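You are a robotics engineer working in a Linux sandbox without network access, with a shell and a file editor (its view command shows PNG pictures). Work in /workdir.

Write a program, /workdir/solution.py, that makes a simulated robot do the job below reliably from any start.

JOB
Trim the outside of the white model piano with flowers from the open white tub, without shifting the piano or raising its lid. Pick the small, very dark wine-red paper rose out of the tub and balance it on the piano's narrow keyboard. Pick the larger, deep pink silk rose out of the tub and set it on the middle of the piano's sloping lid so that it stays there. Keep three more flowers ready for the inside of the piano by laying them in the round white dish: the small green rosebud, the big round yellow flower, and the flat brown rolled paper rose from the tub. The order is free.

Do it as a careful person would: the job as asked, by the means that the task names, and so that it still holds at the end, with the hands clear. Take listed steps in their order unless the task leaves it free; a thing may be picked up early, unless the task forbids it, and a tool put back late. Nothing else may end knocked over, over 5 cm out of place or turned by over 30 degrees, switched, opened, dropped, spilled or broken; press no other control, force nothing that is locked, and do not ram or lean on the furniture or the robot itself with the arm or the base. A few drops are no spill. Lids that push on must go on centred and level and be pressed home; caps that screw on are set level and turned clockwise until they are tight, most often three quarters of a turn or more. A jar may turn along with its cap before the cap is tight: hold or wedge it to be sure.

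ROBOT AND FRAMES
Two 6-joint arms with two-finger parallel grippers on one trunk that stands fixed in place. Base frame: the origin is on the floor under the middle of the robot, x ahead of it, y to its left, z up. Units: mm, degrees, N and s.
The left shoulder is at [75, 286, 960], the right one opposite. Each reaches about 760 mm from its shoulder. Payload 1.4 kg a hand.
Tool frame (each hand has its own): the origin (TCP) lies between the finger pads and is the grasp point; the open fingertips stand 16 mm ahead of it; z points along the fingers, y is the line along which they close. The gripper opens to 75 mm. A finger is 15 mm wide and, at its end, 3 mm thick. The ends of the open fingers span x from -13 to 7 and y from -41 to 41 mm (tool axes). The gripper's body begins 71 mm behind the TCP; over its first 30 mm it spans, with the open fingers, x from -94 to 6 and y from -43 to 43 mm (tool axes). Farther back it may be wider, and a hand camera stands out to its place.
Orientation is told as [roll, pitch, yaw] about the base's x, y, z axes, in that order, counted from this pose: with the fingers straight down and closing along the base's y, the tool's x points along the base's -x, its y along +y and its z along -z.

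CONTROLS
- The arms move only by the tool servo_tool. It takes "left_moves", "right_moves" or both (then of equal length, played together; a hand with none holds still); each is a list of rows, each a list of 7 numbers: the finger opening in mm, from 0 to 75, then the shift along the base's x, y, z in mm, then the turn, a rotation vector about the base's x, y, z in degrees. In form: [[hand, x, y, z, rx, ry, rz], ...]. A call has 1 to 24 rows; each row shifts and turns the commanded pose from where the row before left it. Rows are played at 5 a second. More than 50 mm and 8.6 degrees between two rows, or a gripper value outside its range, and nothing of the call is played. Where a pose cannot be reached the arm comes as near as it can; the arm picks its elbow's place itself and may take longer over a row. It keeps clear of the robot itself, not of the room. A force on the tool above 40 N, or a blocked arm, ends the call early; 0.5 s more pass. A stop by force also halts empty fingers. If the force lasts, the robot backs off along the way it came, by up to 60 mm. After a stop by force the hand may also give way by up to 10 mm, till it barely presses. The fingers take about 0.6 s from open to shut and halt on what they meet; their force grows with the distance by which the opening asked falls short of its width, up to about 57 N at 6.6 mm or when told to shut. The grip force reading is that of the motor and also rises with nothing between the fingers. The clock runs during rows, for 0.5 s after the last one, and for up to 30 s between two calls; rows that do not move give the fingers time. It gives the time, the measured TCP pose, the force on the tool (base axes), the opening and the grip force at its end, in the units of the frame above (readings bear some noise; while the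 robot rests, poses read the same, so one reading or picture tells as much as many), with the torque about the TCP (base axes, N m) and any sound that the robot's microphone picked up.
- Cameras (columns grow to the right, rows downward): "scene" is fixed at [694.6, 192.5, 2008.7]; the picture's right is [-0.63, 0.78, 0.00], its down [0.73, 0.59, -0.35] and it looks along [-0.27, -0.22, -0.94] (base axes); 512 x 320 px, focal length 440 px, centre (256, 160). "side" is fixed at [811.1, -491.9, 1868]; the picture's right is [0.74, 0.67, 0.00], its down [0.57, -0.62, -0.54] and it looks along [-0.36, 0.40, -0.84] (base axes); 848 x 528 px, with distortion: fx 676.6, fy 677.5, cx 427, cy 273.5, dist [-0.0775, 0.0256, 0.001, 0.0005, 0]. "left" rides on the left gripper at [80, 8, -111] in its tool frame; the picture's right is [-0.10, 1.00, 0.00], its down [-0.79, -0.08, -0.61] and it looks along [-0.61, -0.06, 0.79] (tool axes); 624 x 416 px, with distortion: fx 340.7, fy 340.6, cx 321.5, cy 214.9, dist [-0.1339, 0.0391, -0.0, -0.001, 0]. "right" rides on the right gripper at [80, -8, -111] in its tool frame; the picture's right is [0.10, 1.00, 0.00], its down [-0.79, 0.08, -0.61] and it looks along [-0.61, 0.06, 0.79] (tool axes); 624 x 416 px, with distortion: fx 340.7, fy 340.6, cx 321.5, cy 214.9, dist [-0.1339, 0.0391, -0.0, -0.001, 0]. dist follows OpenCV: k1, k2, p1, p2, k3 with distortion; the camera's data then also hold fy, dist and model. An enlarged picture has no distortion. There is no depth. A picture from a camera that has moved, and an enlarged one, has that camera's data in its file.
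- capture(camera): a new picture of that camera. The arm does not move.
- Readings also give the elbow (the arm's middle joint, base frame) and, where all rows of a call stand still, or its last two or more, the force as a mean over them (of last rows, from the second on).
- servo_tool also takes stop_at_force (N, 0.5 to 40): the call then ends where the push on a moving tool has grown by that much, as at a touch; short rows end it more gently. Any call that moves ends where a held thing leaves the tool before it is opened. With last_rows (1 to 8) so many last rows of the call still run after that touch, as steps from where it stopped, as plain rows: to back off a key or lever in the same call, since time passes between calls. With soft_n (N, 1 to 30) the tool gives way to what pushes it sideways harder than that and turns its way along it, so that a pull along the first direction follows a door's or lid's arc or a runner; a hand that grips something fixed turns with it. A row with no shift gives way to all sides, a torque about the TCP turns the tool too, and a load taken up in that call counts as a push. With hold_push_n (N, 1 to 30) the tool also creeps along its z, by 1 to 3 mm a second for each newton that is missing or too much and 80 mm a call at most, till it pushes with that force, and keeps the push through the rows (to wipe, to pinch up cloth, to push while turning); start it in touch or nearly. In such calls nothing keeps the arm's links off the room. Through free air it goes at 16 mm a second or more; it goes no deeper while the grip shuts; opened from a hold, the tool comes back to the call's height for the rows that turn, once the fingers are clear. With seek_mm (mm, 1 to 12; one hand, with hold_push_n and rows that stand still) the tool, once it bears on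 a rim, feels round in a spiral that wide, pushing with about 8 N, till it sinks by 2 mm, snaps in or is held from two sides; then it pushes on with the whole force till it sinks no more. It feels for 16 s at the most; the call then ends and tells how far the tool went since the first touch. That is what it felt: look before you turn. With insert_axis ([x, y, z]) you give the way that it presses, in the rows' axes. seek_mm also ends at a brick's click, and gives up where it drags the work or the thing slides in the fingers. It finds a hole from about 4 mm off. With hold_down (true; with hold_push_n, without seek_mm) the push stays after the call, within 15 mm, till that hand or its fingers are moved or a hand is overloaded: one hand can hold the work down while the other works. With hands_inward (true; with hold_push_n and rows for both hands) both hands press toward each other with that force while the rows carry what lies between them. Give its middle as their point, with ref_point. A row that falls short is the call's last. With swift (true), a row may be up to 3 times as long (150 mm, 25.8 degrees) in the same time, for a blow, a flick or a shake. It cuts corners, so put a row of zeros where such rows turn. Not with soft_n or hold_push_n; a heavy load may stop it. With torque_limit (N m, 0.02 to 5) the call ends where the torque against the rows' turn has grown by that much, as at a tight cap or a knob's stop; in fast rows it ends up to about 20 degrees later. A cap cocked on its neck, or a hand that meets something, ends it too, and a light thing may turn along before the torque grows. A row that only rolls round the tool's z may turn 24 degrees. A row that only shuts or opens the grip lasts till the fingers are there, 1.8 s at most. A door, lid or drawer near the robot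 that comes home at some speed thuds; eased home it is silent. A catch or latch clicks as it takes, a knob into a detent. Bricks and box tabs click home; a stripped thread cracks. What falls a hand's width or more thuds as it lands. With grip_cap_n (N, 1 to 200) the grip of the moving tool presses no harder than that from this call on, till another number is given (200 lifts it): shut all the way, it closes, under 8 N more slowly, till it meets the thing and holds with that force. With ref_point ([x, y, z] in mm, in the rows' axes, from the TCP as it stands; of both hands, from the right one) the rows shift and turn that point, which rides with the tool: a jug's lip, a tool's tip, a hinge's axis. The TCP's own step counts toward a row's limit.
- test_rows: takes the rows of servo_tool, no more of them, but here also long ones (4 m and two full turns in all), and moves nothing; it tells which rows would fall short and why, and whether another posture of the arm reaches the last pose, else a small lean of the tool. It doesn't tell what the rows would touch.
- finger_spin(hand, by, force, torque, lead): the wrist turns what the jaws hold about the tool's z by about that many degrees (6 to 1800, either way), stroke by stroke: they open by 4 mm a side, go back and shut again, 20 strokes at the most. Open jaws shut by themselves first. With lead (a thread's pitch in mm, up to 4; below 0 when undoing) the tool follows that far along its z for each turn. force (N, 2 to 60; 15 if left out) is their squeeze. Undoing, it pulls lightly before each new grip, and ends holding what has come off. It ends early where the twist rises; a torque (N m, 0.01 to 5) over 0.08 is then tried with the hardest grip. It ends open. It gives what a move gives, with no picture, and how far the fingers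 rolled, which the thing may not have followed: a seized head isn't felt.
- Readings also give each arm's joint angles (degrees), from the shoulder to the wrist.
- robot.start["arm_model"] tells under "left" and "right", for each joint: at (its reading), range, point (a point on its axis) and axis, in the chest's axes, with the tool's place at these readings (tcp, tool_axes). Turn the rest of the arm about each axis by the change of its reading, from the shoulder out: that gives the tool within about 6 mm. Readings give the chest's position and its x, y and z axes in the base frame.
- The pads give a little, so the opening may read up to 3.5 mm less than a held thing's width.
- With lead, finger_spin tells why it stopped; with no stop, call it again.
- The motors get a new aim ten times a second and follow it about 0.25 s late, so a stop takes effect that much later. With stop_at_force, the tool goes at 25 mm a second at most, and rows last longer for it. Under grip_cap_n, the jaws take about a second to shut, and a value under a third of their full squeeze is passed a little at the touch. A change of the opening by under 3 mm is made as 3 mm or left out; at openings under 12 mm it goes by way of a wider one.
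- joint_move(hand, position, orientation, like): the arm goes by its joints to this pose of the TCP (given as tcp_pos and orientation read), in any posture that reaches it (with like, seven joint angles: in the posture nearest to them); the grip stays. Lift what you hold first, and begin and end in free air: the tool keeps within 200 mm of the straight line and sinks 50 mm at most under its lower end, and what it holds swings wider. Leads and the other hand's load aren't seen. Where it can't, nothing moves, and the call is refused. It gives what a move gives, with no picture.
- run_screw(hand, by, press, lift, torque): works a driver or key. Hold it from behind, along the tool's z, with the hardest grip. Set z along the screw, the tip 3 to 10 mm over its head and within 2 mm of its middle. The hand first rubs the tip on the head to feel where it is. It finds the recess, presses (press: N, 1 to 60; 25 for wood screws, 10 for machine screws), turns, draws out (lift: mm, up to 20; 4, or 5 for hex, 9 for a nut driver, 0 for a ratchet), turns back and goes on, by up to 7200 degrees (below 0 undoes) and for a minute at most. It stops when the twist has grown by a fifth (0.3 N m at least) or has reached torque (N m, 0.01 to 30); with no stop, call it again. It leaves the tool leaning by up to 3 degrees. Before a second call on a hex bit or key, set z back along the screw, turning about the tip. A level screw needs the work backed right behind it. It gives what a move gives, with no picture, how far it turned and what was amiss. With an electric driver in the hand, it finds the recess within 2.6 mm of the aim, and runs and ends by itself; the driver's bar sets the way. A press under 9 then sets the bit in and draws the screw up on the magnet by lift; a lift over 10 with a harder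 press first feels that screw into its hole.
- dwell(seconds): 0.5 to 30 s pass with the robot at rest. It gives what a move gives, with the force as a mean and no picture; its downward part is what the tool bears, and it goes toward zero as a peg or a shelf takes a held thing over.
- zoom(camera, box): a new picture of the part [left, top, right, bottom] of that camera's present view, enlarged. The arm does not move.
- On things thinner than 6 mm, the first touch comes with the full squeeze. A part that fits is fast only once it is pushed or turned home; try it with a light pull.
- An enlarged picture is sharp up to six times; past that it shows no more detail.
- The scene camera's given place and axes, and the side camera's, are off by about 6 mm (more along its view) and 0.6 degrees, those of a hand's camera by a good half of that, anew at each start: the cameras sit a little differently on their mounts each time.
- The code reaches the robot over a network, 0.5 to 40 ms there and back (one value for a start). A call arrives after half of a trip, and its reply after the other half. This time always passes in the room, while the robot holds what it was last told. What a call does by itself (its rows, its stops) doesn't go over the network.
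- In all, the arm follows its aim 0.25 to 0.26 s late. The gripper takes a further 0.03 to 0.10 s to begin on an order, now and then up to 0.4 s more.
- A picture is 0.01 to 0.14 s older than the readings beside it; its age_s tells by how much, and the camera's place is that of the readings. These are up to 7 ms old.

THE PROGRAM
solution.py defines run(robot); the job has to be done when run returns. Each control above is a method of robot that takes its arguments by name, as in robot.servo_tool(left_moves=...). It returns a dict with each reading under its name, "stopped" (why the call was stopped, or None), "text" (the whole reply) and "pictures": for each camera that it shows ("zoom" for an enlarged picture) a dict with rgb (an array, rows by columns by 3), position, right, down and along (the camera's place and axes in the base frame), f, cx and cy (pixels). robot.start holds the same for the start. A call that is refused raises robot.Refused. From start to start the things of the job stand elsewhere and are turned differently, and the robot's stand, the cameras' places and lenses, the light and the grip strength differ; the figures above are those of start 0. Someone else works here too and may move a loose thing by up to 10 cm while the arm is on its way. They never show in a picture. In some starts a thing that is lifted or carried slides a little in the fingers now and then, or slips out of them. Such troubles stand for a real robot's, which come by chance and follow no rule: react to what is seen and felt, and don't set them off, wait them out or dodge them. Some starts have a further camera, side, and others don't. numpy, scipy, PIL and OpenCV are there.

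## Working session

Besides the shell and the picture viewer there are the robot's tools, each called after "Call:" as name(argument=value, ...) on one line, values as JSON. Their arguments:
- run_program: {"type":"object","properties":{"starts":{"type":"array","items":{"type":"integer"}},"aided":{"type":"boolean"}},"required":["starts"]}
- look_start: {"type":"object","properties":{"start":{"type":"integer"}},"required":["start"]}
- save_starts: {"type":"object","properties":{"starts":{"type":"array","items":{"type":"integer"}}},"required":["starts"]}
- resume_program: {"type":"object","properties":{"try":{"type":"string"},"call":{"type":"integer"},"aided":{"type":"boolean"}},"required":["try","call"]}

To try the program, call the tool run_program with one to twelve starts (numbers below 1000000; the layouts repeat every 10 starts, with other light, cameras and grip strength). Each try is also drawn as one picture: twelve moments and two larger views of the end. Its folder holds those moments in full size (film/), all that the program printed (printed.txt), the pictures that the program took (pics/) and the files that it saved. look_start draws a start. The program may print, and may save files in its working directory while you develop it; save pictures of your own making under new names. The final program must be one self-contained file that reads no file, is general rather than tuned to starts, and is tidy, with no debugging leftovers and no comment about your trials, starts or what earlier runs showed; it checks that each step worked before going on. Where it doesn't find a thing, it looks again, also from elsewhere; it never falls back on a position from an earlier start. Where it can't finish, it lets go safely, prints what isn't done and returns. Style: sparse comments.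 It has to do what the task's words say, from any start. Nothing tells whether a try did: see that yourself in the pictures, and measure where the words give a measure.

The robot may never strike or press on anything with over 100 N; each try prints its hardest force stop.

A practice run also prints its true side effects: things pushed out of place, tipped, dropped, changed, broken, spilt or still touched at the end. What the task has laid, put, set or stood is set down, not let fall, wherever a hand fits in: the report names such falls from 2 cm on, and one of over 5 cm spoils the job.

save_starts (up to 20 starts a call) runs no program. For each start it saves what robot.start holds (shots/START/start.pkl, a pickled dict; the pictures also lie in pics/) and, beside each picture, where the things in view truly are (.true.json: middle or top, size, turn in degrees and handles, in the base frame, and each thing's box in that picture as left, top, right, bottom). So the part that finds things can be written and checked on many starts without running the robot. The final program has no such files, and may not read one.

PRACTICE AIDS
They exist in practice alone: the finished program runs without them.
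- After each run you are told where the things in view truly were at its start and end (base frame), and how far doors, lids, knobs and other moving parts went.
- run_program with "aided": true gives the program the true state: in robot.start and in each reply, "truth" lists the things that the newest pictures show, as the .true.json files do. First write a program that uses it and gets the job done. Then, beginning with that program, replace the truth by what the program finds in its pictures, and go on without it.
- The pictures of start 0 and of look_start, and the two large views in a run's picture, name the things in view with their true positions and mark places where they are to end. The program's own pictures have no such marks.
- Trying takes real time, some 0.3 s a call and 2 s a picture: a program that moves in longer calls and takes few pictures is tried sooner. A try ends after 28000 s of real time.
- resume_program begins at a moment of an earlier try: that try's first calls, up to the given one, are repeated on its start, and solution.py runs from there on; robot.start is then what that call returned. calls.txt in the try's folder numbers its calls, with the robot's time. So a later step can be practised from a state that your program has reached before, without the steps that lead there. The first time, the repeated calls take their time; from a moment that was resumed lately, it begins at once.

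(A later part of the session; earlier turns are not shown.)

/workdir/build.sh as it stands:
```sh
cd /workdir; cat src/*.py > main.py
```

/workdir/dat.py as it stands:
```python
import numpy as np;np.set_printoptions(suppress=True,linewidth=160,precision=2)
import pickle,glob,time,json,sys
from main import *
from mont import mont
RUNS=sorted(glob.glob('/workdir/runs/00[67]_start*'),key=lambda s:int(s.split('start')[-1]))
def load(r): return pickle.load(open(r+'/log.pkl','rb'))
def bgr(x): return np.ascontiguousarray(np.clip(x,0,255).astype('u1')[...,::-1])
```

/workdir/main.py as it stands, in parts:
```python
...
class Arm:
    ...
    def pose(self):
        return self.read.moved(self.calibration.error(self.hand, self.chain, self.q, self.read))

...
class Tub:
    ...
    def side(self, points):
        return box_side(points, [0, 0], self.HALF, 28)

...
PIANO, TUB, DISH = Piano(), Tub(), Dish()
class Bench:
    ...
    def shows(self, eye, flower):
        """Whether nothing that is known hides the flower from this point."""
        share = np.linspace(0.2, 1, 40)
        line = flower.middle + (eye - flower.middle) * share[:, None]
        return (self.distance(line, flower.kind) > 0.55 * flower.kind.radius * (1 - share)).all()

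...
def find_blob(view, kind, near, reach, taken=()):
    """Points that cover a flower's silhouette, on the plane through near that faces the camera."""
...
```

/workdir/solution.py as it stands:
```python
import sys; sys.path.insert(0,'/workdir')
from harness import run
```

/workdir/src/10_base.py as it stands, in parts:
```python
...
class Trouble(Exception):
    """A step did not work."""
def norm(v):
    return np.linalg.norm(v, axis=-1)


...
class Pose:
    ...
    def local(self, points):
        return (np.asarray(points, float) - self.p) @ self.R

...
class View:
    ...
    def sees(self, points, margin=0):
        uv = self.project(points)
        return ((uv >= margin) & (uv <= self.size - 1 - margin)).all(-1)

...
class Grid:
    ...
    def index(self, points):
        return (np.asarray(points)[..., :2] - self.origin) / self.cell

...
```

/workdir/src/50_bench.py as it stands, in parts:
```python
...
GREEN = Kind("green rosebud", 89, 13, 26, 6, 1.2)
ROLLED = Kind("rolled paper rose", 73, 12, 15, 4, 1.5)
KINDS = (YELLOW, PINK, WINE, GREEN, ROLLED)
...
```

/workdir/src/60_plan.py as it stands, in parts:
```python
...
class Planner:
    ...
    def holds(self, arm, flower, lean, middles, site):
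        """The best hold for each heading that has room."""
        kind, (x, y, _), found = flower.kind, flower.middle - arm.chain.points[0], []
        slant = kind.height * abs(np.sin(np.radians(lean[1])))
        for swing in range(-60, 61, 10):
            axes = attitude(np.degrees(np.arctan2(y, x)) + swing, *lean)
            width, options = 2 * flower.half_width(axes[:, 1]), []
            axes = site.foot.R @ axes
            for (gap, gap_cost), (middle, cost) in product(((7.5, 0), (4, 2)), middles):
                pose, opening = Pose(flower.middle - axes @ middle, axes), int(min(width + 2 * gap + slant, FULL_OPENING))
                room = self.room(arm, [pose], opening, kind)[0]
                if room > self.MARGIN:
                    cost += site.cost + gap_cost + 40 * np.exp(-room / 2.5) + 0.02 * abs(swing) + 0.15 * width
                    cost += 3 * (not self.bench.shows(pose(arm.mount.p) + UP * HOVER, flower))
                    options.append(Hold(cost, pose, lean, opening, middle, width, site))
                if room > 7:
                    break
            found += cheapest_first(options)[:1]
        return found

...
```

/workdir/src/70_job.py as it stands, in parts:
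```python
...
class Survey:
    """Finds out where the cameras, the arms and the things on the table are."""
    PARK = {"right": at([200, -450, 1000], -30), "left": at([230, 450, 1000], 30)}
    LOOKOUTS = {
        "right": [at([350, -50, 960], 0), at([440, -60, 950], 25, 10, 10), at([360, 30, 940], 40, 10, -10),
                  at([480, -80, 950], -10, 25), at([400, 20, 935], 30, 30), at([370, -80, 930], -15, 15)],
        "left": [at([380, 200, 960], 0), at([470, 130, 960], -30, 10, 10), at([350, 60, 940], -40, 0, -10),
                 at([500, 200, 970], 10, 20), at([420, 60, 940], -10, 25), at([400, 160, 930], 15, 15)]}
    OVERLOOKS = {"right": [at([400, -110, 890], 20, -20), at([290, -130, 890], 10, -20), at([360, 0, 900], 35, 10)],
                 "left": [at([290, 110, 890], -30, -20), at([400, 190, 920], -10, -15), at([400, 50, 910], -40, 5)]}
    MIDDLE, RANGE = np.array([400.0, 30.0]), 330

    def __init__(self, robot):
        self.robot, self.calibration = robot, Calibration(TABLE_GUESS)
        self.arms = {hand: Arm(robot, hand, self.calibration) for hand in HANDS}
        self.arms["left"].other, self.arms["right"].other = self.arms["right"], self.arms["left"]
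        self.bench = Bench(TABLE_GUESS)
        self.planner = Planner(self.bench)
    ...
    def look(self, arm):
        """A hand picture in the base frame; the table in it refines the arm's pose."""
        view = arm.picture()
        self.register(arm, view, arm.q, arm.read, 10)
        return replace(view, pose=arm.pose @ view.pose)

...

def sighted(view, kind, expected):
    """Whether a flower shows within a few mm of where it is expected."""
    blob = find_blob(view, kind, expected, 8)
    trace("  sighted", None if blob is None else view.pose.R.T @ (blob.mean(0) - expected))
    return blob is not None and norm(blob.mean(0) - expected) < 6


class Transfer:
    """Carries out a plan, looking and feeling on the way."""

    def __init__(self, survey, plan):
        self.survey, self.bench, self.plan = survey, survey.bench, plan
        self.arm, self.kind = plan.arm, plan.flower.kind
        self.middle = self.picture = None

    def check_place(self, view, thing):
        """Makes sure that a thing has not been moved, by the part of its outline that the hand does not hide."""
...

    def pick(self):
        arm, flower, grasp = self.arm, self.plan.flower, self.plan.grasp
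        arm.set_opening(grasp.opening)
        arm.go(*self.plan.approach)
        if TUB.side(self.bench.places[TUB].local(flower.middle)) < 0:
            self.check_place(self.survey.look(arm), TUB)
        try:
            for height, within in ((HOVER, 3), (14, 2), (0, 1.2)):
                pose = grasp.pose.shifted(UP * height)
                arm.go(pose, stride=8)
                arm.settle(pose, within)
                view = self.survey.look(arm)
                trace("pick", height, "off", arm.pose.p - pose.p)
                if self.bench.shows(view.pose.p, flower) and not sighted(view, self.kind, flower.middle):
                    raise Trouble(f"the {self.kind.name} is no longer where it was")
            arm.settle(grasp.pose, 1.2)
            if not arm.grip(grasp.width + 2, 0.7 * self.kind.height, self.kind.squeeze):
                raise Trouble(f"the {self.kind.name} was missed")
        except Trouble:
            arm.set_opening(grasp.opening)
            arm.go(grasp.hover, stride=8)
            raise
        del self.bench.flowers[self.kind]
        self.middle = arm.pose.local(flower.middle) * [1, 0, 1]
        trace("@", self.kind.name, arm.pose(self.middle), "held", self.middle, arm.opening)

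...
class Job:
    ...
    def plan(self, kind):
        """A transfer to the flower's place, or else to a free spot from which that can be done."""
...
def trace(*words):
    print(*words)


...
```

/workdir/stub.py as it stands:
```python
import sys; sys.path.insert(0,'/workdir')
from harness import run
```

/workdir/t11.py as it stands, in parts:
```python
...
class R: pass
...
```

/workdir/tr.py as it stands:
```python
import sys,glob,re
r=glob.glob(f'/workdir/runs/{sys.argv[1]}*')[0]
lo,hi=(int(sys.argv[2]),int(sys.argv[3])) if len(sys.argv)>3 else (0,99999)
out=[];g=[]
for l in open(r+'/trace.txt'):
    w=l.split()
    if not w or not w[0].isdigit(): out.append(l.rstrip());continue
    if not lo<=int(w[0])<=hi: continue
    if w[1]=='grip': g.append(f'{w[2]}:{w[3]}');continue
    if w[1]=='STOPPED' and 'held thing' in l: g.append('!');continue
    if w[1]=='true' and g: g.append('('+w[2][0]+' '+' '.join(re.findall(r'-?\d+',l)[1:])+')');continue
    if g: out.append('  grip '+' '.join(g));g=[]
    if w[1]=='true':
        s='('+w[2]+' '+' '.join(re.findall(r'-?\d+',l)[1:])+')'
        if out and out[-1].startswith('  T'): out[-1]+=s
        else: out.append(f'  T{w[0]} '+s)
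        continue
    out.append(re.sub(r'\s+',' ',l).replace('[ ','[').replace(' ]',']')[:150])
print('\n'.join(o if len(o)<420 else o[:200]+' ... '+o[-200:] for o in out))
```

```bash
cd /workdir && sed -i 's/"rolled paper rose", 73, 12, 15, 4, 1.5/"rolled paper rose", 73, 12, 15, 3, 1.5/' src/50_bench.py && sed -i 's/at(\[400, -110, 890\], 20, -20)/at([380, -110, 875], 20, -15)/; s/at(\[400, 190, 920\], -10, -15)/at([380, 190, 900], -10, -10)/' src/70_job.py && sh build.sh && python t11.py r 0 1 2 3 4 5 6 7 8 | grep -v '^-- [1-9]'
```

```text
-- 0 [ 539.23 -101.9   760.59] [[np.True_, np.True_, np.True_], [np.True_, np.True_, np.True_]]
rolled right (25, -6) yaw -5 62 open 33 40 bite 1.0 room [6.22] [5.53] vis 1 [ 330. -177.  769.] elb 51.0 z 841.0 861.0 5.4
rolled right (5, -6) yaw 79 77 open 40 40 bite 1.0 room [7.59] [7.04] vis 1 [ 274. -137.  766.] elb 62.0 z 838.0 858.0 4.8
rolled right (20, -6) yaw -4 65 open 33 40 bite 1.0 room [6.6] [5.61] vis 1 [ 352. -150.  770.] elb 42.0 z 842.0 862.0 5.2
rolled right (30, -6) yaw -11 71 open 40 40 bite 1.0 room [5.56] [5.52] vis 1 [ 322. -122.  769.] elb 49.0 z 841.0 861.0 5.4
rolled right (20, -6) yaw -8 64 open 33 40 bite 1.0 room [6.6] [5.5] vis 1 [ 316. -174.  769.] elb 47.0 z 841.0 861.0 6.4
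rolled right (20, -6) yaw -4 68 open 40 40 bite 1.0 room [6.02] [5.94] vis 1 [ 351. -132.  768.] elb 42.0 z 840.0 860.0 3.9
rolled right (20, -6) yaw -4 74 open 33 40 bite 1.0 room [6.6] [5.8] vis 1 [ 308. -119.  768.] elb 43.0 z 840.0 860.0 6.6
rolled right (30, -6) yaw -10 71 open 40 40 bite 1.0 room [5.56] [5.48] vis 1 [ 338. -110.  766.] elb 45.0 z 838.0 858.0 6.5
rolled right (20, -6) yaw -4 64 open 40 40 bite 1.0 room [6.25] [5.5] vis 1 [ 338. -164.  769.] elb 48.0 z 841.0 861.0 6.8
```

```bash
cd /workdir && python - <<'E'
def sub(f,a,b):
    s=open(f).read();assert s.count(a)==1,(f,a,s.count(a));open(f,'w').write(s.replace(a,b))
sub('src/60_plan.py','cost += 3 * (not','cost += 1.5 * (not')
J='src/70_job.py'
sub(J,'''    def pick(self):
''','''    def check_flower(self, view):
        flower = self.plan.flower
        if view.sees(flower.middle, 20) and self.bench.shows(view.pose.p, flower):
            blob = find_blob(view, self.kind, flower.middle, 8)
            trace("  sighted", None if blob is None else view.pose.R.T @ (blob.mean(0) - flower.middle))
            if blob is None or norm(blob.mean(0) - flower.middle) > 6:
                raise Trouble(f"the {self.kind.name} is no longer where it was")

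    def pick(self):
''')
sub(J,'''        if TUB.side(self.bench.places[TUB].local(flower.middle)) < 0:
            self.check_place(self.survey.look(arm), TUB)
''','''        view = self.survey.look(arm)
        self.check_flower(view)
        if TUB.side(self.bench.places[TUB].local(flower.middle)) < 0:
            self.check_place(view, TUB)
''')
sub(J,'''                view = self.survey.look(arm)
                trace("pick", height, "off", arm.pose.p - pose.p)
                if self.bench.shows(view.pose.p, flower) and not sighted(view, self.kind, flower.middle):
                    raise Trouble(f"the {self.kind.name} is no longer where it was")
''','''                self.check_flower(self.survey.look(arm))
                trace("pick", height, "off", arm.pose.p - pose.p)
''')
s=open(J).read();i=s.index('def sighted(');j=s.index('class Transfer');open(J,'w').write(s[:i]+s[j:])
E
sh build.sh && python t11.py r 0 2 3 5 | grep -v '^--'; cp stub.py solution.py
```

```text
rolled right (25, -6) yaw -5 62 open 33 40 bite 1.0 room [6.22] [5.53] vis 1 [ 330. -177.  769.] elb 51.0 z 841.0 861.0 5.4
rolled right (15, -6) yaw 76 66 open 40 40 bite 1.0 room [6.66] [6.03] vis 0 [ 352. -150.  770.] elb 44.0 z 842.0 862.0 5.5
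rolled right (30, -6) yaw -11 71 open 40 40 bite 1.0 room [5.56] [5.52] vis 1 [ 322. -122.  769.] elb 49.0 z 841.0 861.0 5.2
rolled right (15, -6) yaw 67 68 open 39 39 bite 1.0 room [6.71] [6.53] vis 0 [ 351. -132.  768.] elb 44.0 z 840.0 860.0 5.2
```

Call:
run_program(starts=[0,1,3], aided=true)

```text
start 0: the program ran to its end; ended at 585 s after 386 calls; force stops 0; side effects: spare flower broken; spare flower broken; picture: runs/038_start0/film.png
truly, at the start (base frame, mm): wine-red paper rose middle [584.0, -74.0, 775.0], turned -90.0 degrees; piano keyboard top [483.0, 47.0, 821.0], turned -60.0 degrees; pink silk rose middle [510.0, -100.0, 778.0], turned -90.0 degrees; piano lid top top [592.0, 135.0, 873.0], turned -60.0 degrees; green rosebud middle [377.0, 18.0, 773.0], turned -36.0 degrees; trinket dish middle [329.0, -153.0, 772.0], turned -173.0 degrees; yellow ranunculus middle [309.0, 85.0, 775.0], turned -179.0 degrees; rolled paper rose middle [584.0, -127.0, 771.0], turned -90.0 degrees; tall support block middle [520.0, 68.0, 853.0], turned -60.0 degrees; flower tub middle [530.0, -100.0, 789.0], turned -90.0 degrees; black tub lid middle [380.0, 260.0, 762.0], turned -90.0 degrees; piano lid middle [564.0, 113.0, 873.0], turned to 11.9 degrees (shut 12.0, open 96.0); model piano middle [570.0, 100.0, 808.0], turned -60.0 degrees; tall support block middle [625.0, 129.0, 853.0], turned -60.0 degrees
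truly, at the end (base frame, mm): wine-red paper rose middle [481.0, 44.0, 834.0], turned -116.0 degrees; piano keyboard top [482.0, 47.0, 821.0], turned -60.0 degrees; pink silk rose middle [582.0, 135.0, 887.0], turned -88.0 degrees; piano lid top top [591.0, 135.0, 873.0], turned -60.0 degrees; green rosebud middle [310.0, -145.0, 781.0], turned -107.0 degrees; trinket dish middle [329.0, -153.0, 772.0], turned -173.0 degrees; yellow ranunculus middle [346.0, -151.0, 783.0], turned 142.0 degrees; rolled paper rose middle [321.0, -175.0, 776.0], turned -24.0 degrees; wooden plaque middle [350.0, 600.0, 766.0], turned -90.0 degrees; black tub lid middle [380.0, 260.0, 762.0], turned -90.0 degrees; wooden craft stick middle [350.0, 700.0, 761.0], turned -90.0 degrees; sanding block middle [350.0, 800.0, 776.0], turned -90.0 degrees
truly, parts that move: piano lid turns from 12 (shut) to 96 (open) degrees: 11.9 at the start, 11.9 to 11.9 on the way, 11.9 at the end
the wine-red paper rose cannot be reached; looking again
the wine-red paper rose cannot be reached; looking again
the wine-red paper rose cannot be reached; looking again
the wine-red paper rose cannot be reached; looking again
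the wine-red paper rose cannot be reached; looking again
not in place: wine-red paper rose

start 1: the program ran to its end; ended at 525 s after 395 calls; force stops 0; side effects: none; picture: runs/038_start1/film.png
truly, at the start (base frame, mm): wine-red paper rose middle [534.0, -74.0, 775.0], turned -90.0 degrees; piano keyboard top [433.0, 47.0, 821.0], turned -60.0 degrees; pink silk rose middle [460.0, -100.0, 778.0], turned -90.0 degrees; piano lid top top [542.0, 135.0, 873.0], turned -60.0 degrees; green rosebud middle [316.0, -2.0, 773.0], turned 45.0 degrees; trinket dish middle [280.0, -111.0, 772.0], turned -118.0 degrees; yellow ranunculus middle [304.0, 116.0, 775.0], turned 32.0 degrees; rolled paper rose middle [534.0, -127.0, 771.0], turned -90.0 degrees; tall support block middle [470.0, 68.0, 853.0], turned -60.0 degrees; flower tub middle [480.0, -100.0, 789.0], turned -90.0 degrees; piano lid middle [514.0, 113.0, 873.0], turned to 11.9 degrees (shut 12.0, open 96.0); black tub lid middle [330.0, 260.0, 762.0], turned -90.0 degrees; model piano middle [520.0, 100.0, 808.0], turned -60.0 degrees; tall support block middle [575.0, 129.0, 853.0], turned -60.0 degrees
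truly, at the end (base frame, mm): wine-red paper rose middle [532.0, -77.0, 775.0], turned -91.0 degrees; piano keyboard top [433.0, 47.0, 821.0], turned -60.0 degrees; pink silk rose middle [535.0, 133.0, 887.0], turned -62.0 degrees; piano lid top top [542.0, 135.0, 873.0], turned -60.0 degrees; green rosebud middle [258.0, -108.0, 781.0], turned -10.0 degrees; trinket dish middle [282.0, -110.0, 772.0], turned -108.0 degrees; yellow ranunculus middle [289.0, -99.0, 783.0], turned 19.0 degrees; rolled paper rose middle [283.0, -132.0, 776.0], turned -82.0 degrees; wooden plaque middle [300.0, 600.0, 766.0], turned -90.0 degrees; black tub lid middle [330.0, 260.0, 762.0], turned -90.0 degrees; wooden craft stick middle [300.0, 700.0, 761.0], turned -90.0 degrees; low spacer block middle [563.0, 451.0, 768.0], turned -97.0 degrees; sanding block middle [300.0, 800.0, 776.0], turned -90.0 degrees; glass mixing mat middle [563.0, 318.0, 762.0], turned -90.0 degrees
truly, parts that move: piano lid turns from 12 (shut) to 96 (open) degrees: 11.9 at the start, 11.9 to 11.9 on the way, 11.9 at the end
the wine-red paper rose is no longer where it was; looking again
the wine-red paper rose is no longer where it was; looking again
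the wine-red paper rose is no longer where it was; looking again
the wine-red paper rose is no longer where it was; looking again
the wine-red paper rose is no longer where it was; looking again
the right arm was stopped in row 12 (right hand): the held thing left the tool; the commanded pose is now the measured one; looking again
not in place: wine-red paper rose

start 3: the program ran to its end; ended at 450 s after 335 calls; force stops 0; side effects: none; picture: runs/038_start3/film.png
truly, at the start (base frame, mm): wine-red paper rose middle [584.0, -74.0, 775.0], turned -90.0 degrees; piano keyboard top [483.0, 47.0, 821.0], turned -60.0 degrees; pink silk rose middle [510.0, -100.0, 778.0], turned -90.0 degrees; piano lid top top [592.0, 135.0, 873.0], turned -60.0 degrees; green rosebud middle [382.0, 13.0, 773.0], turned 127.0 degrees; trinket dish middle [359.0, -128.0, 772.0], turned 2.0 degrees; yellow ranunculus middle [354.0, 131.0, 775.0], turned 149.0 degrees; rolled paper rose middle [584.0, -127.0, 771.0], turned -90.0 degrees; tall support block middle [520.0, 68.0, 853.0], turned -60.0 degrees; black tub lid middle [380.0, 260.0, 762.0], turned -90.0 degrees; piano lid middle [564.0, 113.0, 873.0], turned to 11.9 degrees (shut 12.0, open 96.0); model piano middle [570.0, 100.0, 808.0], turned -60.0 degrees; flower tub middle [530.0, -100.0, 789.0], turned -90.0 degrees; tall support block middle [625.0, 129.0, 853.0], turned -60.0 degrees; glass mixing mat middle [613.0, 318.0, 762.0], turned -90.0 degrees
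truly, at the end (base frame, mm): wine-red paper rose middle [481.0, 47.0, 833.0], turned -118.0 degrees; piano keyboard top [483.0, 47.0, 821.0], turned -60.0 degrees; pink silk rose middle [583.0, 137.0, 886.0], turned -93.0 degrees; piano lid top top [592.0, 135.0, 873.0], turned -60.0 degrees; green rosebud middle [342.0, -120.0, 781.0], turned 56.0 degrees; trinket dish middle [361.0, -130.0, 772.0], turned -4.0 degrees; yellow ranunculus middle [378.0, -125.0, 783.0], turned 112.0 degrees; rolled paper rose middle [357.0, -149.0, 776.0], turned -107.0 degrees; wooden plaque middle [350.0, 600.0, 766.0], turned -90.0 degrees; black tub lid middle [380.0, 260.0, 762.0], turned -90.0 degrees; wooden craft stick middle [350.0, 700.0, 761.0], turned -90.0 degrees; sanding block middle [350.0, 800.0, 776.0], turned -90.0 degrees; low spacer block middle [613.0, 451.0, 768.0], turned -97.0 degrees
truly, parts that move: piano lid turns from 12 (shut) to 96 (open) degrees: 11.9 at the start, 11.9 to 11.9 on the way, 11.9 at the end
all five flowers are in place
```

```bash
cd /workdir && python tr.py 038_start0 | grep -v 'sighted\|pick [0-9]\|place [0-9]\|  T' | cut -c1-210 | head -70
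```

```text
30 mount [82.9 -7.4 -111.6] 
43 mount [78.9 8.2 -108.7] 
43 PLAN pink silk rose left (35, 0) 57 bite 9.0 8.4 7.8 [597.2 131.6 873.3] 
47 check tub 0.47 0.6 [1.6 -3.5 0.] 
  grip 44:0.2 (w 584 -72 775 -90 0) (p 509 -98 778 -91 1) (r 584 -125 771 -91 0) (t 530 -97 789 -91 0) 43:0.0 (w 585 -72 775 -90 0) (p 510 -98 778 -91 0) 42:0.4 (w 585 -71 775 -90 0) (t 531 -97 789 -91 0) (w 58
96 @ pink true-est [-11.4 2.5 -0.1] tilt 0 held [-0.9 0. 5.7] 37 
98 @ pink true-est [-12.2 1.6 -0.2] tilt 12 shift [0. 0. 0.] 1.0 drop 0.0 N 1.8 
100 @ pink true-est [-12.6 1. 2.1] tilt 12 shift [0. 0. 0.] 0.67 drop 0.0 N 1.9 
100 check piano 0.42 0.73 [1.6 -2.7 0.] 
102 @ pink true-est [-12.9 1. 2.] tilt 12 shift [0. 0. 0.] 0.67 drop 0.0 N 2.0 
106 @ pink true-est [-13.1 0.9 1.7] tilt 12 shift [0. 0. 0.] 0.68 drop 0.0 N 1.9 
118 PLAN rolled paper rose right (25, -6) 33 bite 1.0 11.3 11.2 [331.8 -175.7 768.1] 
122 check tub 0.37 0.91 [-0.9 -1.8 0.] 
  grip 26:0 25:0 (r 584 -125 771 -91 0) 24:1.4 !
141 SOUND crack 
  grip 23:0 22:0 (r 584 -126 771 -90 1) 21:1.3 (r 584 -125 771 -90 1) 20:3.3
152 @ rolled true-est [-10. 4.9 0.3] tilt 1 held [2.3 0. 15.6] 20 
154 @ rolled true-est [-9.3 3.3 0.6] tilt 2 shift [0. 0. 0.] 1.0 drop 0.0 N 3.3 
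156 @ rolled true-est [-10.5 0.6 1.4] tilt 1 shift [0.3 -0. 0.2] 0.85 drop 0.5 N 3.7 
156 check dish 0.73 0.99 [0.2 0.5 0.] 
158 @ rolled true-est [-9.3 1.1 2.1] tilt 1 shift [0.3 -0. 0.2] 0.82 drop 0.5 N 3.3 
160 @ rolled true-est [-9.4 0.3 1.5] tilt 1 shift [0.3 -0. 0.2] 0.77 drop 0.5 N 3.5 
173 PLAN green rosebud right (15, 0) 40 bite 6.0 4.7 9.8 [319.7 -145.7 768.1] 
  grip 28:0 27:0 26:0 25:0 24:0 23:0.4 (g 378 18 773 -34 0) 22:0.9 ! 21:2.9
207 @ green true-est [-8.7 0.6 -0.1] tilt 1 held [4.2 -0. 12.2] 21 
209 @ green true-est [-9.1 0.7 -0.9] tilt 1 shift [0. 0. 0.] 1.0 drop 0.0 N 2.7 
211 @ green true-est [-8.8 2.2 0.] tilt 1 shift [0.3 -0. 0.2] 0.42 drop 0.5 N 2.7 
211 check dish 0.68 0.96 [0.6 -0. 0.] 
213 @ green true-est [-8.5 1.8 -0.3] tilt 0 shift [0.3 -0. 0.2] 0.63 drop 0.5 N 3.0 
215 @ green true-est [-9. 1.5 0.1] tilt 1 shift [0. 0. 0.] 0.67 drop 0.0 N 3.3 
227 PLAN yellow flower right (0, 0) 56 bite 7.0 6.7 15.0 [355.7 -148.7 770.2] 
  grip 44:0 (y 310 84 775 -178 0) 43:0 42:0 41:0.7 40:0.3 39:0.5 ! 38:0.7 ! 37:1.4
267 @ yellow true-est [-7.7 -0.6 0.4] tilt 0 held [-0.7 0. 7.2] 37 
269 @ yellow true-est [-7. -0.8 -0.5] tilt 0 shift [0. 0. 0.] 1.0 drop 0.0 N 1.3 
271 @ yellow true-est [-8.2 -1. -0.3] tilt 0 shift [0. 0. 0.] 0.7 drop 0.0 N 1.7 
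271 check dish 0.67 0.99 [0.4 0.2 0.] 
273 @ yellow true-est [-8.4 -1.1 -0.2] tilt 0 shift [0. 0. 0.] 0.78 drop 0.0 N 1.4 
275 @ yellow true-est [-8.8 -0.7 -0.3] tilt 0 shift [0. 0. 0.] 0.72 drop 0.0 N 1.2 
287 PLAN wine-red paper rose right (45, 0) 44 bite 6.5 7.8 7.4 [490.2 46. 821.1] 
291 check tub 0.43 0.55 [5.3 2.5 0.] 
  grip 31:0 30:0 (w 587 -74 775 -93 0) 29:0 28:0 27:0 ! 26:0.3 ! (w 585 -73 775 -95 6) 25:0 (w 587 -74 775 -95 0) 24:0.5 23:0.6 ! 22:1.8
324 @ wine true-est [-11.3 1.4 0.3] tilt 0 held [4.3 0. 10.7] 22 
326 @ wine true-est [-11.3 0.1 -0.] tilt 1 shift [0. 0. 0.] 1.0 drop 0.0 N 1.9 
328 @ wine true-est [-11.5 -0.5 0.2] tilt 1 shift [0. 0. 0.] 0.86 drop 0.0 N 1.9 
328 keys [1. -1.5 0.3] 0.92 
330 @ wine true-est [-11.8 -0.3 0.5] tilt 1 shift [0. 0. 0.] 0.92 drop 0.0 N 2.5 
330 keys [1.1 -1.7 0.3] 0.91 
332 @ wine true-est [-11.1 -0.3 0.8] tilt 1 shift [0. 0. 0.] 0.86 drop 0.0 N 1.4 
346 PRINT the wine-red paper rose cannot be reached; looking again 
354 PRINT the wine-red paper rose cannot be reached; looking again 
362 PRINT the wine-red paper rose cannot be reached; looking again 
370 PRINT the wine-red paper rose cannot be reached; looking again 
378 PRINT the wine-red paper rose cannot be reached; looking again 
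386 PRINT not in place: wine-red paper rose 
386 real 982 cpu 298 
```

```bash
cd /workdir && python tr.py 038_start1 | grep '^  grip\|PLAN' | cut -c1-250|head -12; python tr.py 038_start1 | awk '/PLAN wine/{n++} n==1||n==6' | cut -c1-170; python tr.py 038_start3 | grep '^  grip\|PLAN' | cut -c1-250
```

```text
41 PLAN pink silk rose left (25, 0) 56 bite 9.0 7.7 7.6 [534.6 126.8 872.5] 
  grip ! (p 459 -101 778 -90 0) 43:0.9 (p 460 -102 778 -90 0) 42:0.8 ! 41:1.5
95 PLAN rolled paper rose right (5, -6) 40 bite 1.0 8.7 9.3 [273.5 -136.6 767.4] 
  grip 26:0 (w 535 -74 775 -90 0) (r 533 -127 771 -90 0) (t 481 -101 789 -90 0) 25:0 (r 532 -127 771 -90 0) 24:0 23:1.1 22:2.9
139 PLAN green rosebud right (10, 0) 41 bite 6.0 4.7 10.4 [253.4 -110.8 767.4] 
  grip 29:0 28:0 (g 317 -2 773 45 0) 27:0 26:0 25:0.7 ! (g 316 -3 773 45 0) 24:0.9 23:1.2
187 PLAN yellow flower right (10, 0) 57 bite 7.0 6.9 13.6 [283. -107.8 767.4] 
  grip 44:0 43:0 42:0 41:0 40:0.2 ! 39:0.2 ! 38:1.0 ! 37:0.9 ! 36:1.4
255 PLAN wine-red paper rose right (45, 0) 44 bite 6.5 7.8 7.4 [427.1 41.5 820.4] 
267 PLAN wine-red paper rose right (45, 0) 44 bite 6.5 7.8 7.4 [427.1 41.5 820.4] 
283 PLAN wine-red paper rose right (45, 0) 44 bite 6.5 7.8 7.4 [427.1 41.5 820.4] 
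299 PLAN wine-red paper rose right (45, 0) 44 bite 6.5 7.8 7.4 [427.1 41.4 820.4] 
255 PLAN wine-red paper rose right (45, 0) 44 bite 6.5 7.8 7.4 [427.1 41.5 820.4] 
258 sighted [6. 1.9 0.7] 
258 PRINT the wine-red paper rose is no longer where it was; looking again 
323 PLAN wine-red paper rose right (45, 0) 44 bite 6.5 7.8 7.4 [427.1 41.5 820.4] 
326 check tub 0.45 0.34 [-7.4 -3.1 0.] 
328 sighted [3.7 3.3 1.] 
328 pick 35.0 off [2. -0.3 1.6] 
331 pick 14 off [-0.3 -0.9 0.1] 
333 pick 0 off [-0.1 0.6 0.4] 
  T334 (wine 536 -75 775 -90 0)(tub 482 -101 789 -90 0)
  grip 32:0 (t 481 -101 789 -90 0) 31:0 (w 537 -76 775 -92 0) (t 481 -100 789 -90 0) 30:0 29:0 (w 537 -75 775 -92 1) (t 480 -100 789 -90 0) 28:0.2 (t 480 -99 789 -89 0) 2
358 @ wine true-est [5.5 4. 1.1] tilt 2 held [2.7 0. 8.8] 24 
  T359 (wine 535 -76 923 -91 2)
360 @ wine true-est [2. 3.1 2.] tilt 2 shift [0. 0. 0.] 1.0 drop 0.0 N 0.8 
  grip ! (w 416 39 867 -111 7) (w 531 -78 809 -89 7) (w 531 -79 808 -89 7) (w 530 -79 808 -89 7)
371 @ wine true-est [1.8 3.3 2.4] tilt 7 shift [1.3 -0.5 0.9] 0.83 drop 1.6 N 0.3 
  T372 (wine 531 -79 789 -89 8)(wine 534 -77 791 -89 7)
373 place 15 off [0.3 -0.1 -0.1] 
374 @ wine true-est [2.5 2.8 0.6] tilt 7 shift [-0.6 -8.4 -0.2] 0.24 drop -0.6 N 0.9 
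  T375 (wine 536 -77 783 -89 6)(wine 533 -78 777 -89 7)(wine 534 -78 781 -89 7)
378 place 5 off [0.3 -0.3 1.2] 
  T382 (wine 535 -78 781 -89 7)
383 @ wine true-est [3.3 2. 0.4] tilt 7 shift [8.2 -6.4 5.6] 0.25 drop 10.1 N 0.8 
  T384 (wine 533 -78 777 -89 7)
384 place 0.8 off [-0.7 -0.7 0.8] 
  T385 (wine 532 -77 775 -91 0)
386 PRINT the right arm was stopped in row 12 (right hand): the held thing left the tool; the commanded pose is now the measured one; looking again 
395 PRINT not in place: wine-red paper rose 
395 real 737 cpu 98 
43 PLAN pink silk rose left (35, 0) 58 bite 9.0 8.7 8.0 [583.5 131.3 877.2] 
  grip 46:0 45:0 44:0 43:0 ! 42:0.4 ! 41:0.7 ! 40:0.8 ! 39:1.0 ! 38:0 ! 37:1.5
122 PLAN rolled paper rose right (15, -6) 40 bite 1.0 11.1 10.4 [352.3 -149.2 772.] 
  grip 26:0 (w 584 -74 775 -90 0) (r 584 -127 771 -90 0) (t 530 -100 789 -90 0) 25:0 24:0 23:0 22:11.0
170 PLAN green rosebud right (15, 0) 40 bite 6.0 4.7 9.8 [339.3 -121.8 772.] 
  grip 28:0 27:0 26:0 25:0 24:1.5
214 PLAN yellow flower right (20, 0) 59 bite 7.0 7.4 14.6 [375.3 -124.8 774.1] 
  grip 46:0 45:0 44:0 43:0 42:0.5 (y 353 132 775 150 0) 41:0.8 (y 354 132 775 149 1) 40:0.6 39:0.9 ! (y 353 132 775 148 1) (y 354 132 775 148 1) 38:1.4
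284 PLAN wine-red paper rose right (45, 0) 44 bite 6.5 7.8 7.4 [476.3 46. 825.] 
  grip 31:0 30:0 29:0 (w 584 -73 775 -94 0) 28:0 (w 585 -73 775 -94 0) 27:0.4 ! 26:0 ! 25:0.8
```

```bash
cd /workdir && ls && cat build.sh && wc -l src/*.py && cat src/10_base.py src/40_arm.py
```

```text
__pycache__
an.py
an2.py
build.sh
cal9.pkl
calfit.py
dat.py
devlib.py
ex1.py
ex2.py
ex3.py
fr.py
fr2.py
harness.py
kin.py
m4.pkl
main.py
meas.py
mont.py
off.py
ortho.py
pics
reg.py
revive.py
rp.py
runs
shots
solution.py
src
start0
stub.py
summ.py
sv.py
t1.py
t10.py
t11.py
t12.py
t13.py
t2.py
t3.py
t4.py
t5.py
t6.py
t7.py
t8.py
t9.py
tr.py
v
variants.txt
w.pkl
cd /workdir; cat src/*.py > main.py
  189 src/10_base.py
   42 src/20_chain.py
  171 src/30_calib.py
  131 src/40_arm.py
  154 src/50_bench.py
  134 src/55_sight.py
  151 src/60_plan.py
  372 src/70_job.py
 1344 total
"""Trims the model piano with two roses and lays three more flowers in the dish.

The hand cameras are located by matching the table's grain against a top view from the scene
camera, which corrects the arms' readings. Units are mm and degrees, in the base frame.
"""
from contextlib import suppress
from dataclasses import dataclass, field, replace
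from functools import lru_cache
from itertools import islice, product

import cv2
import numpy as np
from scipy.ndimage import distance_transform_edt, map_coordinates
from scipy.optimize import least_squares
from scipy.spatial.transform import Rotation

UP = np.array([0.0, 0.0, 1.0])
CIRCLE = np.array([[np.cos(a), np.sin(a), 0] for a in np.radians(range(0, 360, 30))])
FINGERS_DOWN = np.diag([-1.0, 1.0, -1.0])
HANDS = ("right", "left")
FULL_OPENING = 75
HOVER = 35.0
TABLE_GUESS = 760.0
WORK_AREA = np.array([[150.0, -350.0], [830.0, 430.0]])


class Trouble(Exception):
    """A step did not work."""


def norm(v):
    return np.linalg.norm(v, axis=-1)


def turn(vector):
    return Rotation.from_rotvec(vector, degrees=True).as_matrix()


def turn_vector(matrix):
    return Rotation.from_matrix(matrix).as_rotvec(degrees=True)


def attitude(yaw, tilt=0.0, roll=0.0):
    """Tool axes with the fingertips swung forward by tilt, heading along yaw."""
    return turn([0, 0, yaw]) @ turn([0, -tilt, 0]) @ turn([roll, 0, 0]) @ FINGERS_DOWN


def lifted(xy, z):
    xy = np.asarray(xy, float)[..., :2]
    return np.concatenate([xy, np.broadcast_to(z, xy.shape[:-1])[..., None]], -1)


def blur(image, sigma):
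    return cv2.GaussianBlur(image, (0, 0), sigma)


@dataclass
class Pose:
    p: np.ndarray
    R: np.ndarray

    def __call__(self, points):
        return np.asarray(points, float) @ self.R.T + self.p

    def __matmul__(self, other):
        return Pose(self(other.p), self.R @ other.R)

    def local(self, points):
        return (np.asarray(points, float) - self.p) @ self.R

    def inverse(self):
        return Pose(-self.p @ self.R, self.R.T)

    def shifted(self, shift):
        return Pose(self.p + shift, self.R)

    def moved(self, step):
        return Pose(self.p + step[:3], turn(step[3:]) @ self.R)

    def step_to(self, other):
        return np.r_[other.p - self.p, turn_vector(other.R @ self.R.T)]


@dataclass
class View:
    """A picture without distortion, with the pose of its camera."""
    rgb: np.ndarray
    f: float
    centre: np.ndarray
    pose: Pose

    @staticmethod
    def of(picture):
        axes = Rotation.from_matrix(np.array([picture[k] for k in ("right", "down", "along")]).T)
        return View(picture["rgb"], picture["f"], np.array([picture["cx"], picture["cy"]]) - 0.5,
                    Pose(np.array(picture["position"], float), axes.as_matrix()))

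    @property
    def size(self):
        return np.array(self.rgb.shape[1::-1])

    def project(self, points):
        q = self.pose.local(points)
        return self.f * q[..., :2] / np.maximum(q[..., 2:], 1.0) + self.centre

    def sees(self, points, margin=0):
        uv = self.project(points)
        return ((uv >= margin) & (uv <= self.size - 1 - margin)).all(-1)

    def rays(self, uv):
        return lifted((np.asarray(uv) - self.centre) / self.f, 1.0) @ self.pose.R.T

    def hit(self, uv, z):
        rays = self.rays(uv)
        return self.pose.p + rays * ((z - self.pose.p[2]) / np.minimum(rays[..., 2:], -1e-3))

    def scale(self, point):
        """Pixels per mm at a point."""
        return self.f / self.pose.local(point)[..., 2]

    def top_view(self, grid, z, image=None):
        """The picture laid on the level z, and where that is valid."""
        image = self.rgb if image is None else image
        lens = np.array([[self.f, 0, self.centre[0]], [0, self.f, self.centre[1]], [0, 0, 1]])
        plane = np.c_[[0, grid.cell, 0], [grid.cell, 0, 0], lifted(grid.origin, z) - self.pose.p]
        warp = lens @ self.pose.R.T @ plane
        how = dict(dsize=grid.shape[::-1], flags=cv2.INTER_LINEAR | cv2.WARP_INVERSE_MAP)
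        valid = cv2.warpPerspective(np.full(image.shape[:2], 255, np.uint8), warp, **how) == 255
        rows, cols = np.ogrid[:grid.shape[0], :grid.shape[1]]
        valid &= warp[2, 0] * cols + warp[2, 1] * rows + warp[2, 2] > 0
        return cv2.warpPerspective(image, warp, **how), valid


@dataclass
class Grid:
    """A raster on a level: rows run along x, columns along y."""
    origin: np.ndarray
    shape: tuple
    cell: float

    @staticmethod
    def over(low, high, cell):
        low = np.asarray(low, float)
        return Grid(low, tuple(int(n) for n in np.ceil((high - low) / cell)), cell)

    def index(self, points):
        return (np.asarray(points)[..., :2] - self.origin) / self.cell

    def point(self, index):
        return self.origin + np.asarray(index) * self.cell

    def points(self):
        return self.point(np.moveaxis(np.indices(self.shape), 0, -1))

    def fill(self, outline):
        mask = np.zeros(self.shape, np.uint8)
        cv2.fillPoly(mask, [np.int32(self.index(outline)[:, ::-1] * 16)], 1, shift=4)
        return mask


def sample(image, uv):
    return map_coordinates(image, [uv[..., 1], uv[..., 0]], order=1, mode="nearest")


def spread(corners, spacing):
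    """Evenly spaced points along a polyline."""
    corners = np.asarray(corners, float)
    run = np.r_[0, np.cumsum(norm(np.diff(corners, axis=0)))]
    return np.stack([np.interp(np.arange(0, run[-1], spacing), run, c) for c in corners.T], -1)


def contrast(image, uv, offset):
    """How much brighter the picture is on one side of a chain of pixels than on the other."""
    along = np.gradient(uv, axis=-2)
    across = along[..., ::-1] * [1, -1] * offset / norm(along)[..., None]
    return sample(image, uv + across) - sample(image, uv - across)


def best_of(score, middle, reach, step):
    """Maximises a score, which takes rows of parameters, on a grid and then on finer ones."""
    middle, reach, step = (np.array(v, float) for v in (middle, reach, step))
    for _ in range(6):
        axes = [np.arange(-n, n + 1) * s for n, s in zip(np.round(reach / step), step)]
        tries = middle + np.stack(np.meshgrid(*axes), -1).reshape(-1, len(axes))
        scores = np.concatenate([score(part) for part in np.array_split(tries, len(tries) // 500 + 1)])
        middle, reach, step = tries[scores.argmax()], np.minimum(reach, step), step / 2
    return middle, scores.max()


def between(start, end, stride=25.0):
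    """Poses on the straight way, at most stride apart."""
    step = start.step_to(end)
    count = int(np.ceil(max(norm(step[:3]) / stride, norm(step[3:]) / 4.5, 1)))
    return [start.moved(step * (k + 1) / count) for k in range(count)]


class Arm:
    """One arm, moved in true poses: its readings are corrected and its commands lead the friction."""
    FRICTION = np.array([0.2, 0.72, 0.5, 0.48, 0.32, 0.2])
    TOUCH, LEAST_BEND = 0.35, 33.0

    def __init__(self, robot, hand, calibration):
        self.robot, self.hand, self.calibration = robot, hand, calibration
        self.chain = Chain(robot.start, hand)
        self.opening, self.lead = FULL_OPENING, np.outer([-1, 1], self.FRICTION)
        self.note(robot.start)
        self.command, self.other = self.read, None
        self.mount = self.read.inverse() @ View.of(robot.start["pictures"][hand]).pose

    def note(self, reply):
        axes = Rotation.from_euler("xyz", reply[self.hand + "_orientation"], degrees=True).as_matrix()
        self.read = Pose(np.array(reply[self.hand + "_tcp_pos"], float), axes @ FINGERS_DOWN)
        coarse = np.array(reply[self.hand + "_joint angles"])[Chain.JOINTS]
        fine = self.chain.solve(self.read, coarse)
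        self.q, self.squeeze = coarse if fine is None else fine, reply[self.hand + "_gripper_force"]

    @property
    def pose(self):
        return self.read.moved(self.calibration.error(self.hand, self.chain, self.q, self.read))

    def joints(self, pose, q=None):
        """The joint readings at which the tool truly has this pose; None if it is too far."""
        q, read = self.q if q is None else q, pose
        for _ in range(2):
            read = pose.moved(-self.calibration.error(self.hand, self.chain, q, read))
            q = self.chain.solve(read, q)
            if q is None:
                break
        return q

    def reaches(self, pose, leeway=3.0):
        """A nearly straight elbow does not count: there the readings cannot be trusted."""
        q = self.joints(pose)
        return self.chain.leeway(q) > leeway and q[2] > self.LEAST_BEND + leeway

    def play(self, rows):
        """Returns why the rows were cut short, if they were; that resets the commands of both arms."""
        for first in range(0, len(rows), 24):
            reply = self.robot.servo_tool(**{self.hand + "_moves": rows[first:first + 24]})
            self.note(reply)
            if reply["stopped"]:
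                for arm in (self, self.other):
                    arm.note(reply)
                    arm.command = arm.read
                return reply["stopped"]
        return None

    def follow(self, poses):
        q, command, rows = self.q, self.command, []
        for pose in poses:
            goal = self.joints(pose, q)
            if self.chain.leeway(goal) < 0:
                raise Trouble(f"the {self.hand} arm cannot reach {pose.p.round()}")
            heading = np.clip((goal - q) / 0.08, -1, 1)
            aim = goal + self.lead.mean(0) + heading * (self.lead[1] - self.lead[0]) / 2
            aim = self.chain.forward(np.clip(aim, *(self.chain.limits + [0.3, -0.3]).T))[0]
            rows.append([float(self.opening), *command.step_to(aim).tolist()])
            q, command = goal, aim
        self.command = command
        stopped = self.play(rows + [[float(self.opening)] + [0.0] * 6] * 2)
        if stopped:
            raise Trouble(f"the {self.hand} arm was {stopped}")
        pushed = np.abs(heading) == 1
        side = (heading[pushed] > 0).astype(int)
        self.lead[side, pushed] += 0.6 * np.clip(q - self.q, -0.5, 0.5)[pushed]
        self.lead = np.clip(self.lead, np.outer([-1, 1], self.FRICTION) - 1, np.outer([-1, 1], self.FRICTION) + 1)

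    def go(self, *poses, stride=25.0):
        self.follow([step for a, b in zip((self.pose, *poses), poses) for step in between(a, b, stride)])

    def settle(self, pose, within=0.8, tries=8):
        for _ in range(tries):
            if norm(self.pose.p - pose.p) < within:
                break
            self.go(pose, stride=4.0)

    def set_opening(self, *openings):
        self.opening = openings[-1]
        self.play([[float(opening)] + [0.0] * 6 for opening in (*openings, self.opening)])

    def force(self):
        """The squeeze at rest; a single reading is noisy, and high while the fingers move."""
        readings = []
        for _ in range(4):
            self.set_opening(self.opening)
            readings.append(self.squeeze)
        return np.sort(readings)[:-1].mean()

    def grip(self, widest, least, force):
        """Closes till the thing is lightly held. Steps under 3 mm have to go by way of a wider opening."""
        opening = round(widest)
        while opening > least:
            self.set_opening(opening + 4, opening)
            felt = self.force() if self.squeeze > self.TOUCH else 0
            trace("grip", opening, round(felt, 1))
            if felt > force:
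                return True
            opening -= 1
        return False

    def release(self, opening):
        self.set_opening(*range(self.opening + 3, max(opening, self.opening + 3) + 1, 3))

    def still_holds(self):
        if self.squeeze > 2 * self.TOUCH or self.force() > 0.6 * self.TOUCH:
            return True
        self.set_opening(self.opening - 3)
        return self.force() > self.TOUCH

    def picture(self):
        """A picture of the hand's camera, with the camera's pose in the tool's frame."""
        return replace(zoom(self.robot, self.hand), pose=self.mount)


def zoom(robot, camera, box=None):
    if box is None:
        box = [0, 0, *robot.start["pictures"][camera]["rgb"].shape[1::-1]]
    return View.of(robot.zoom(camera=camera, box=[int(b) for b in box])["pictures"]["zoom"])
```

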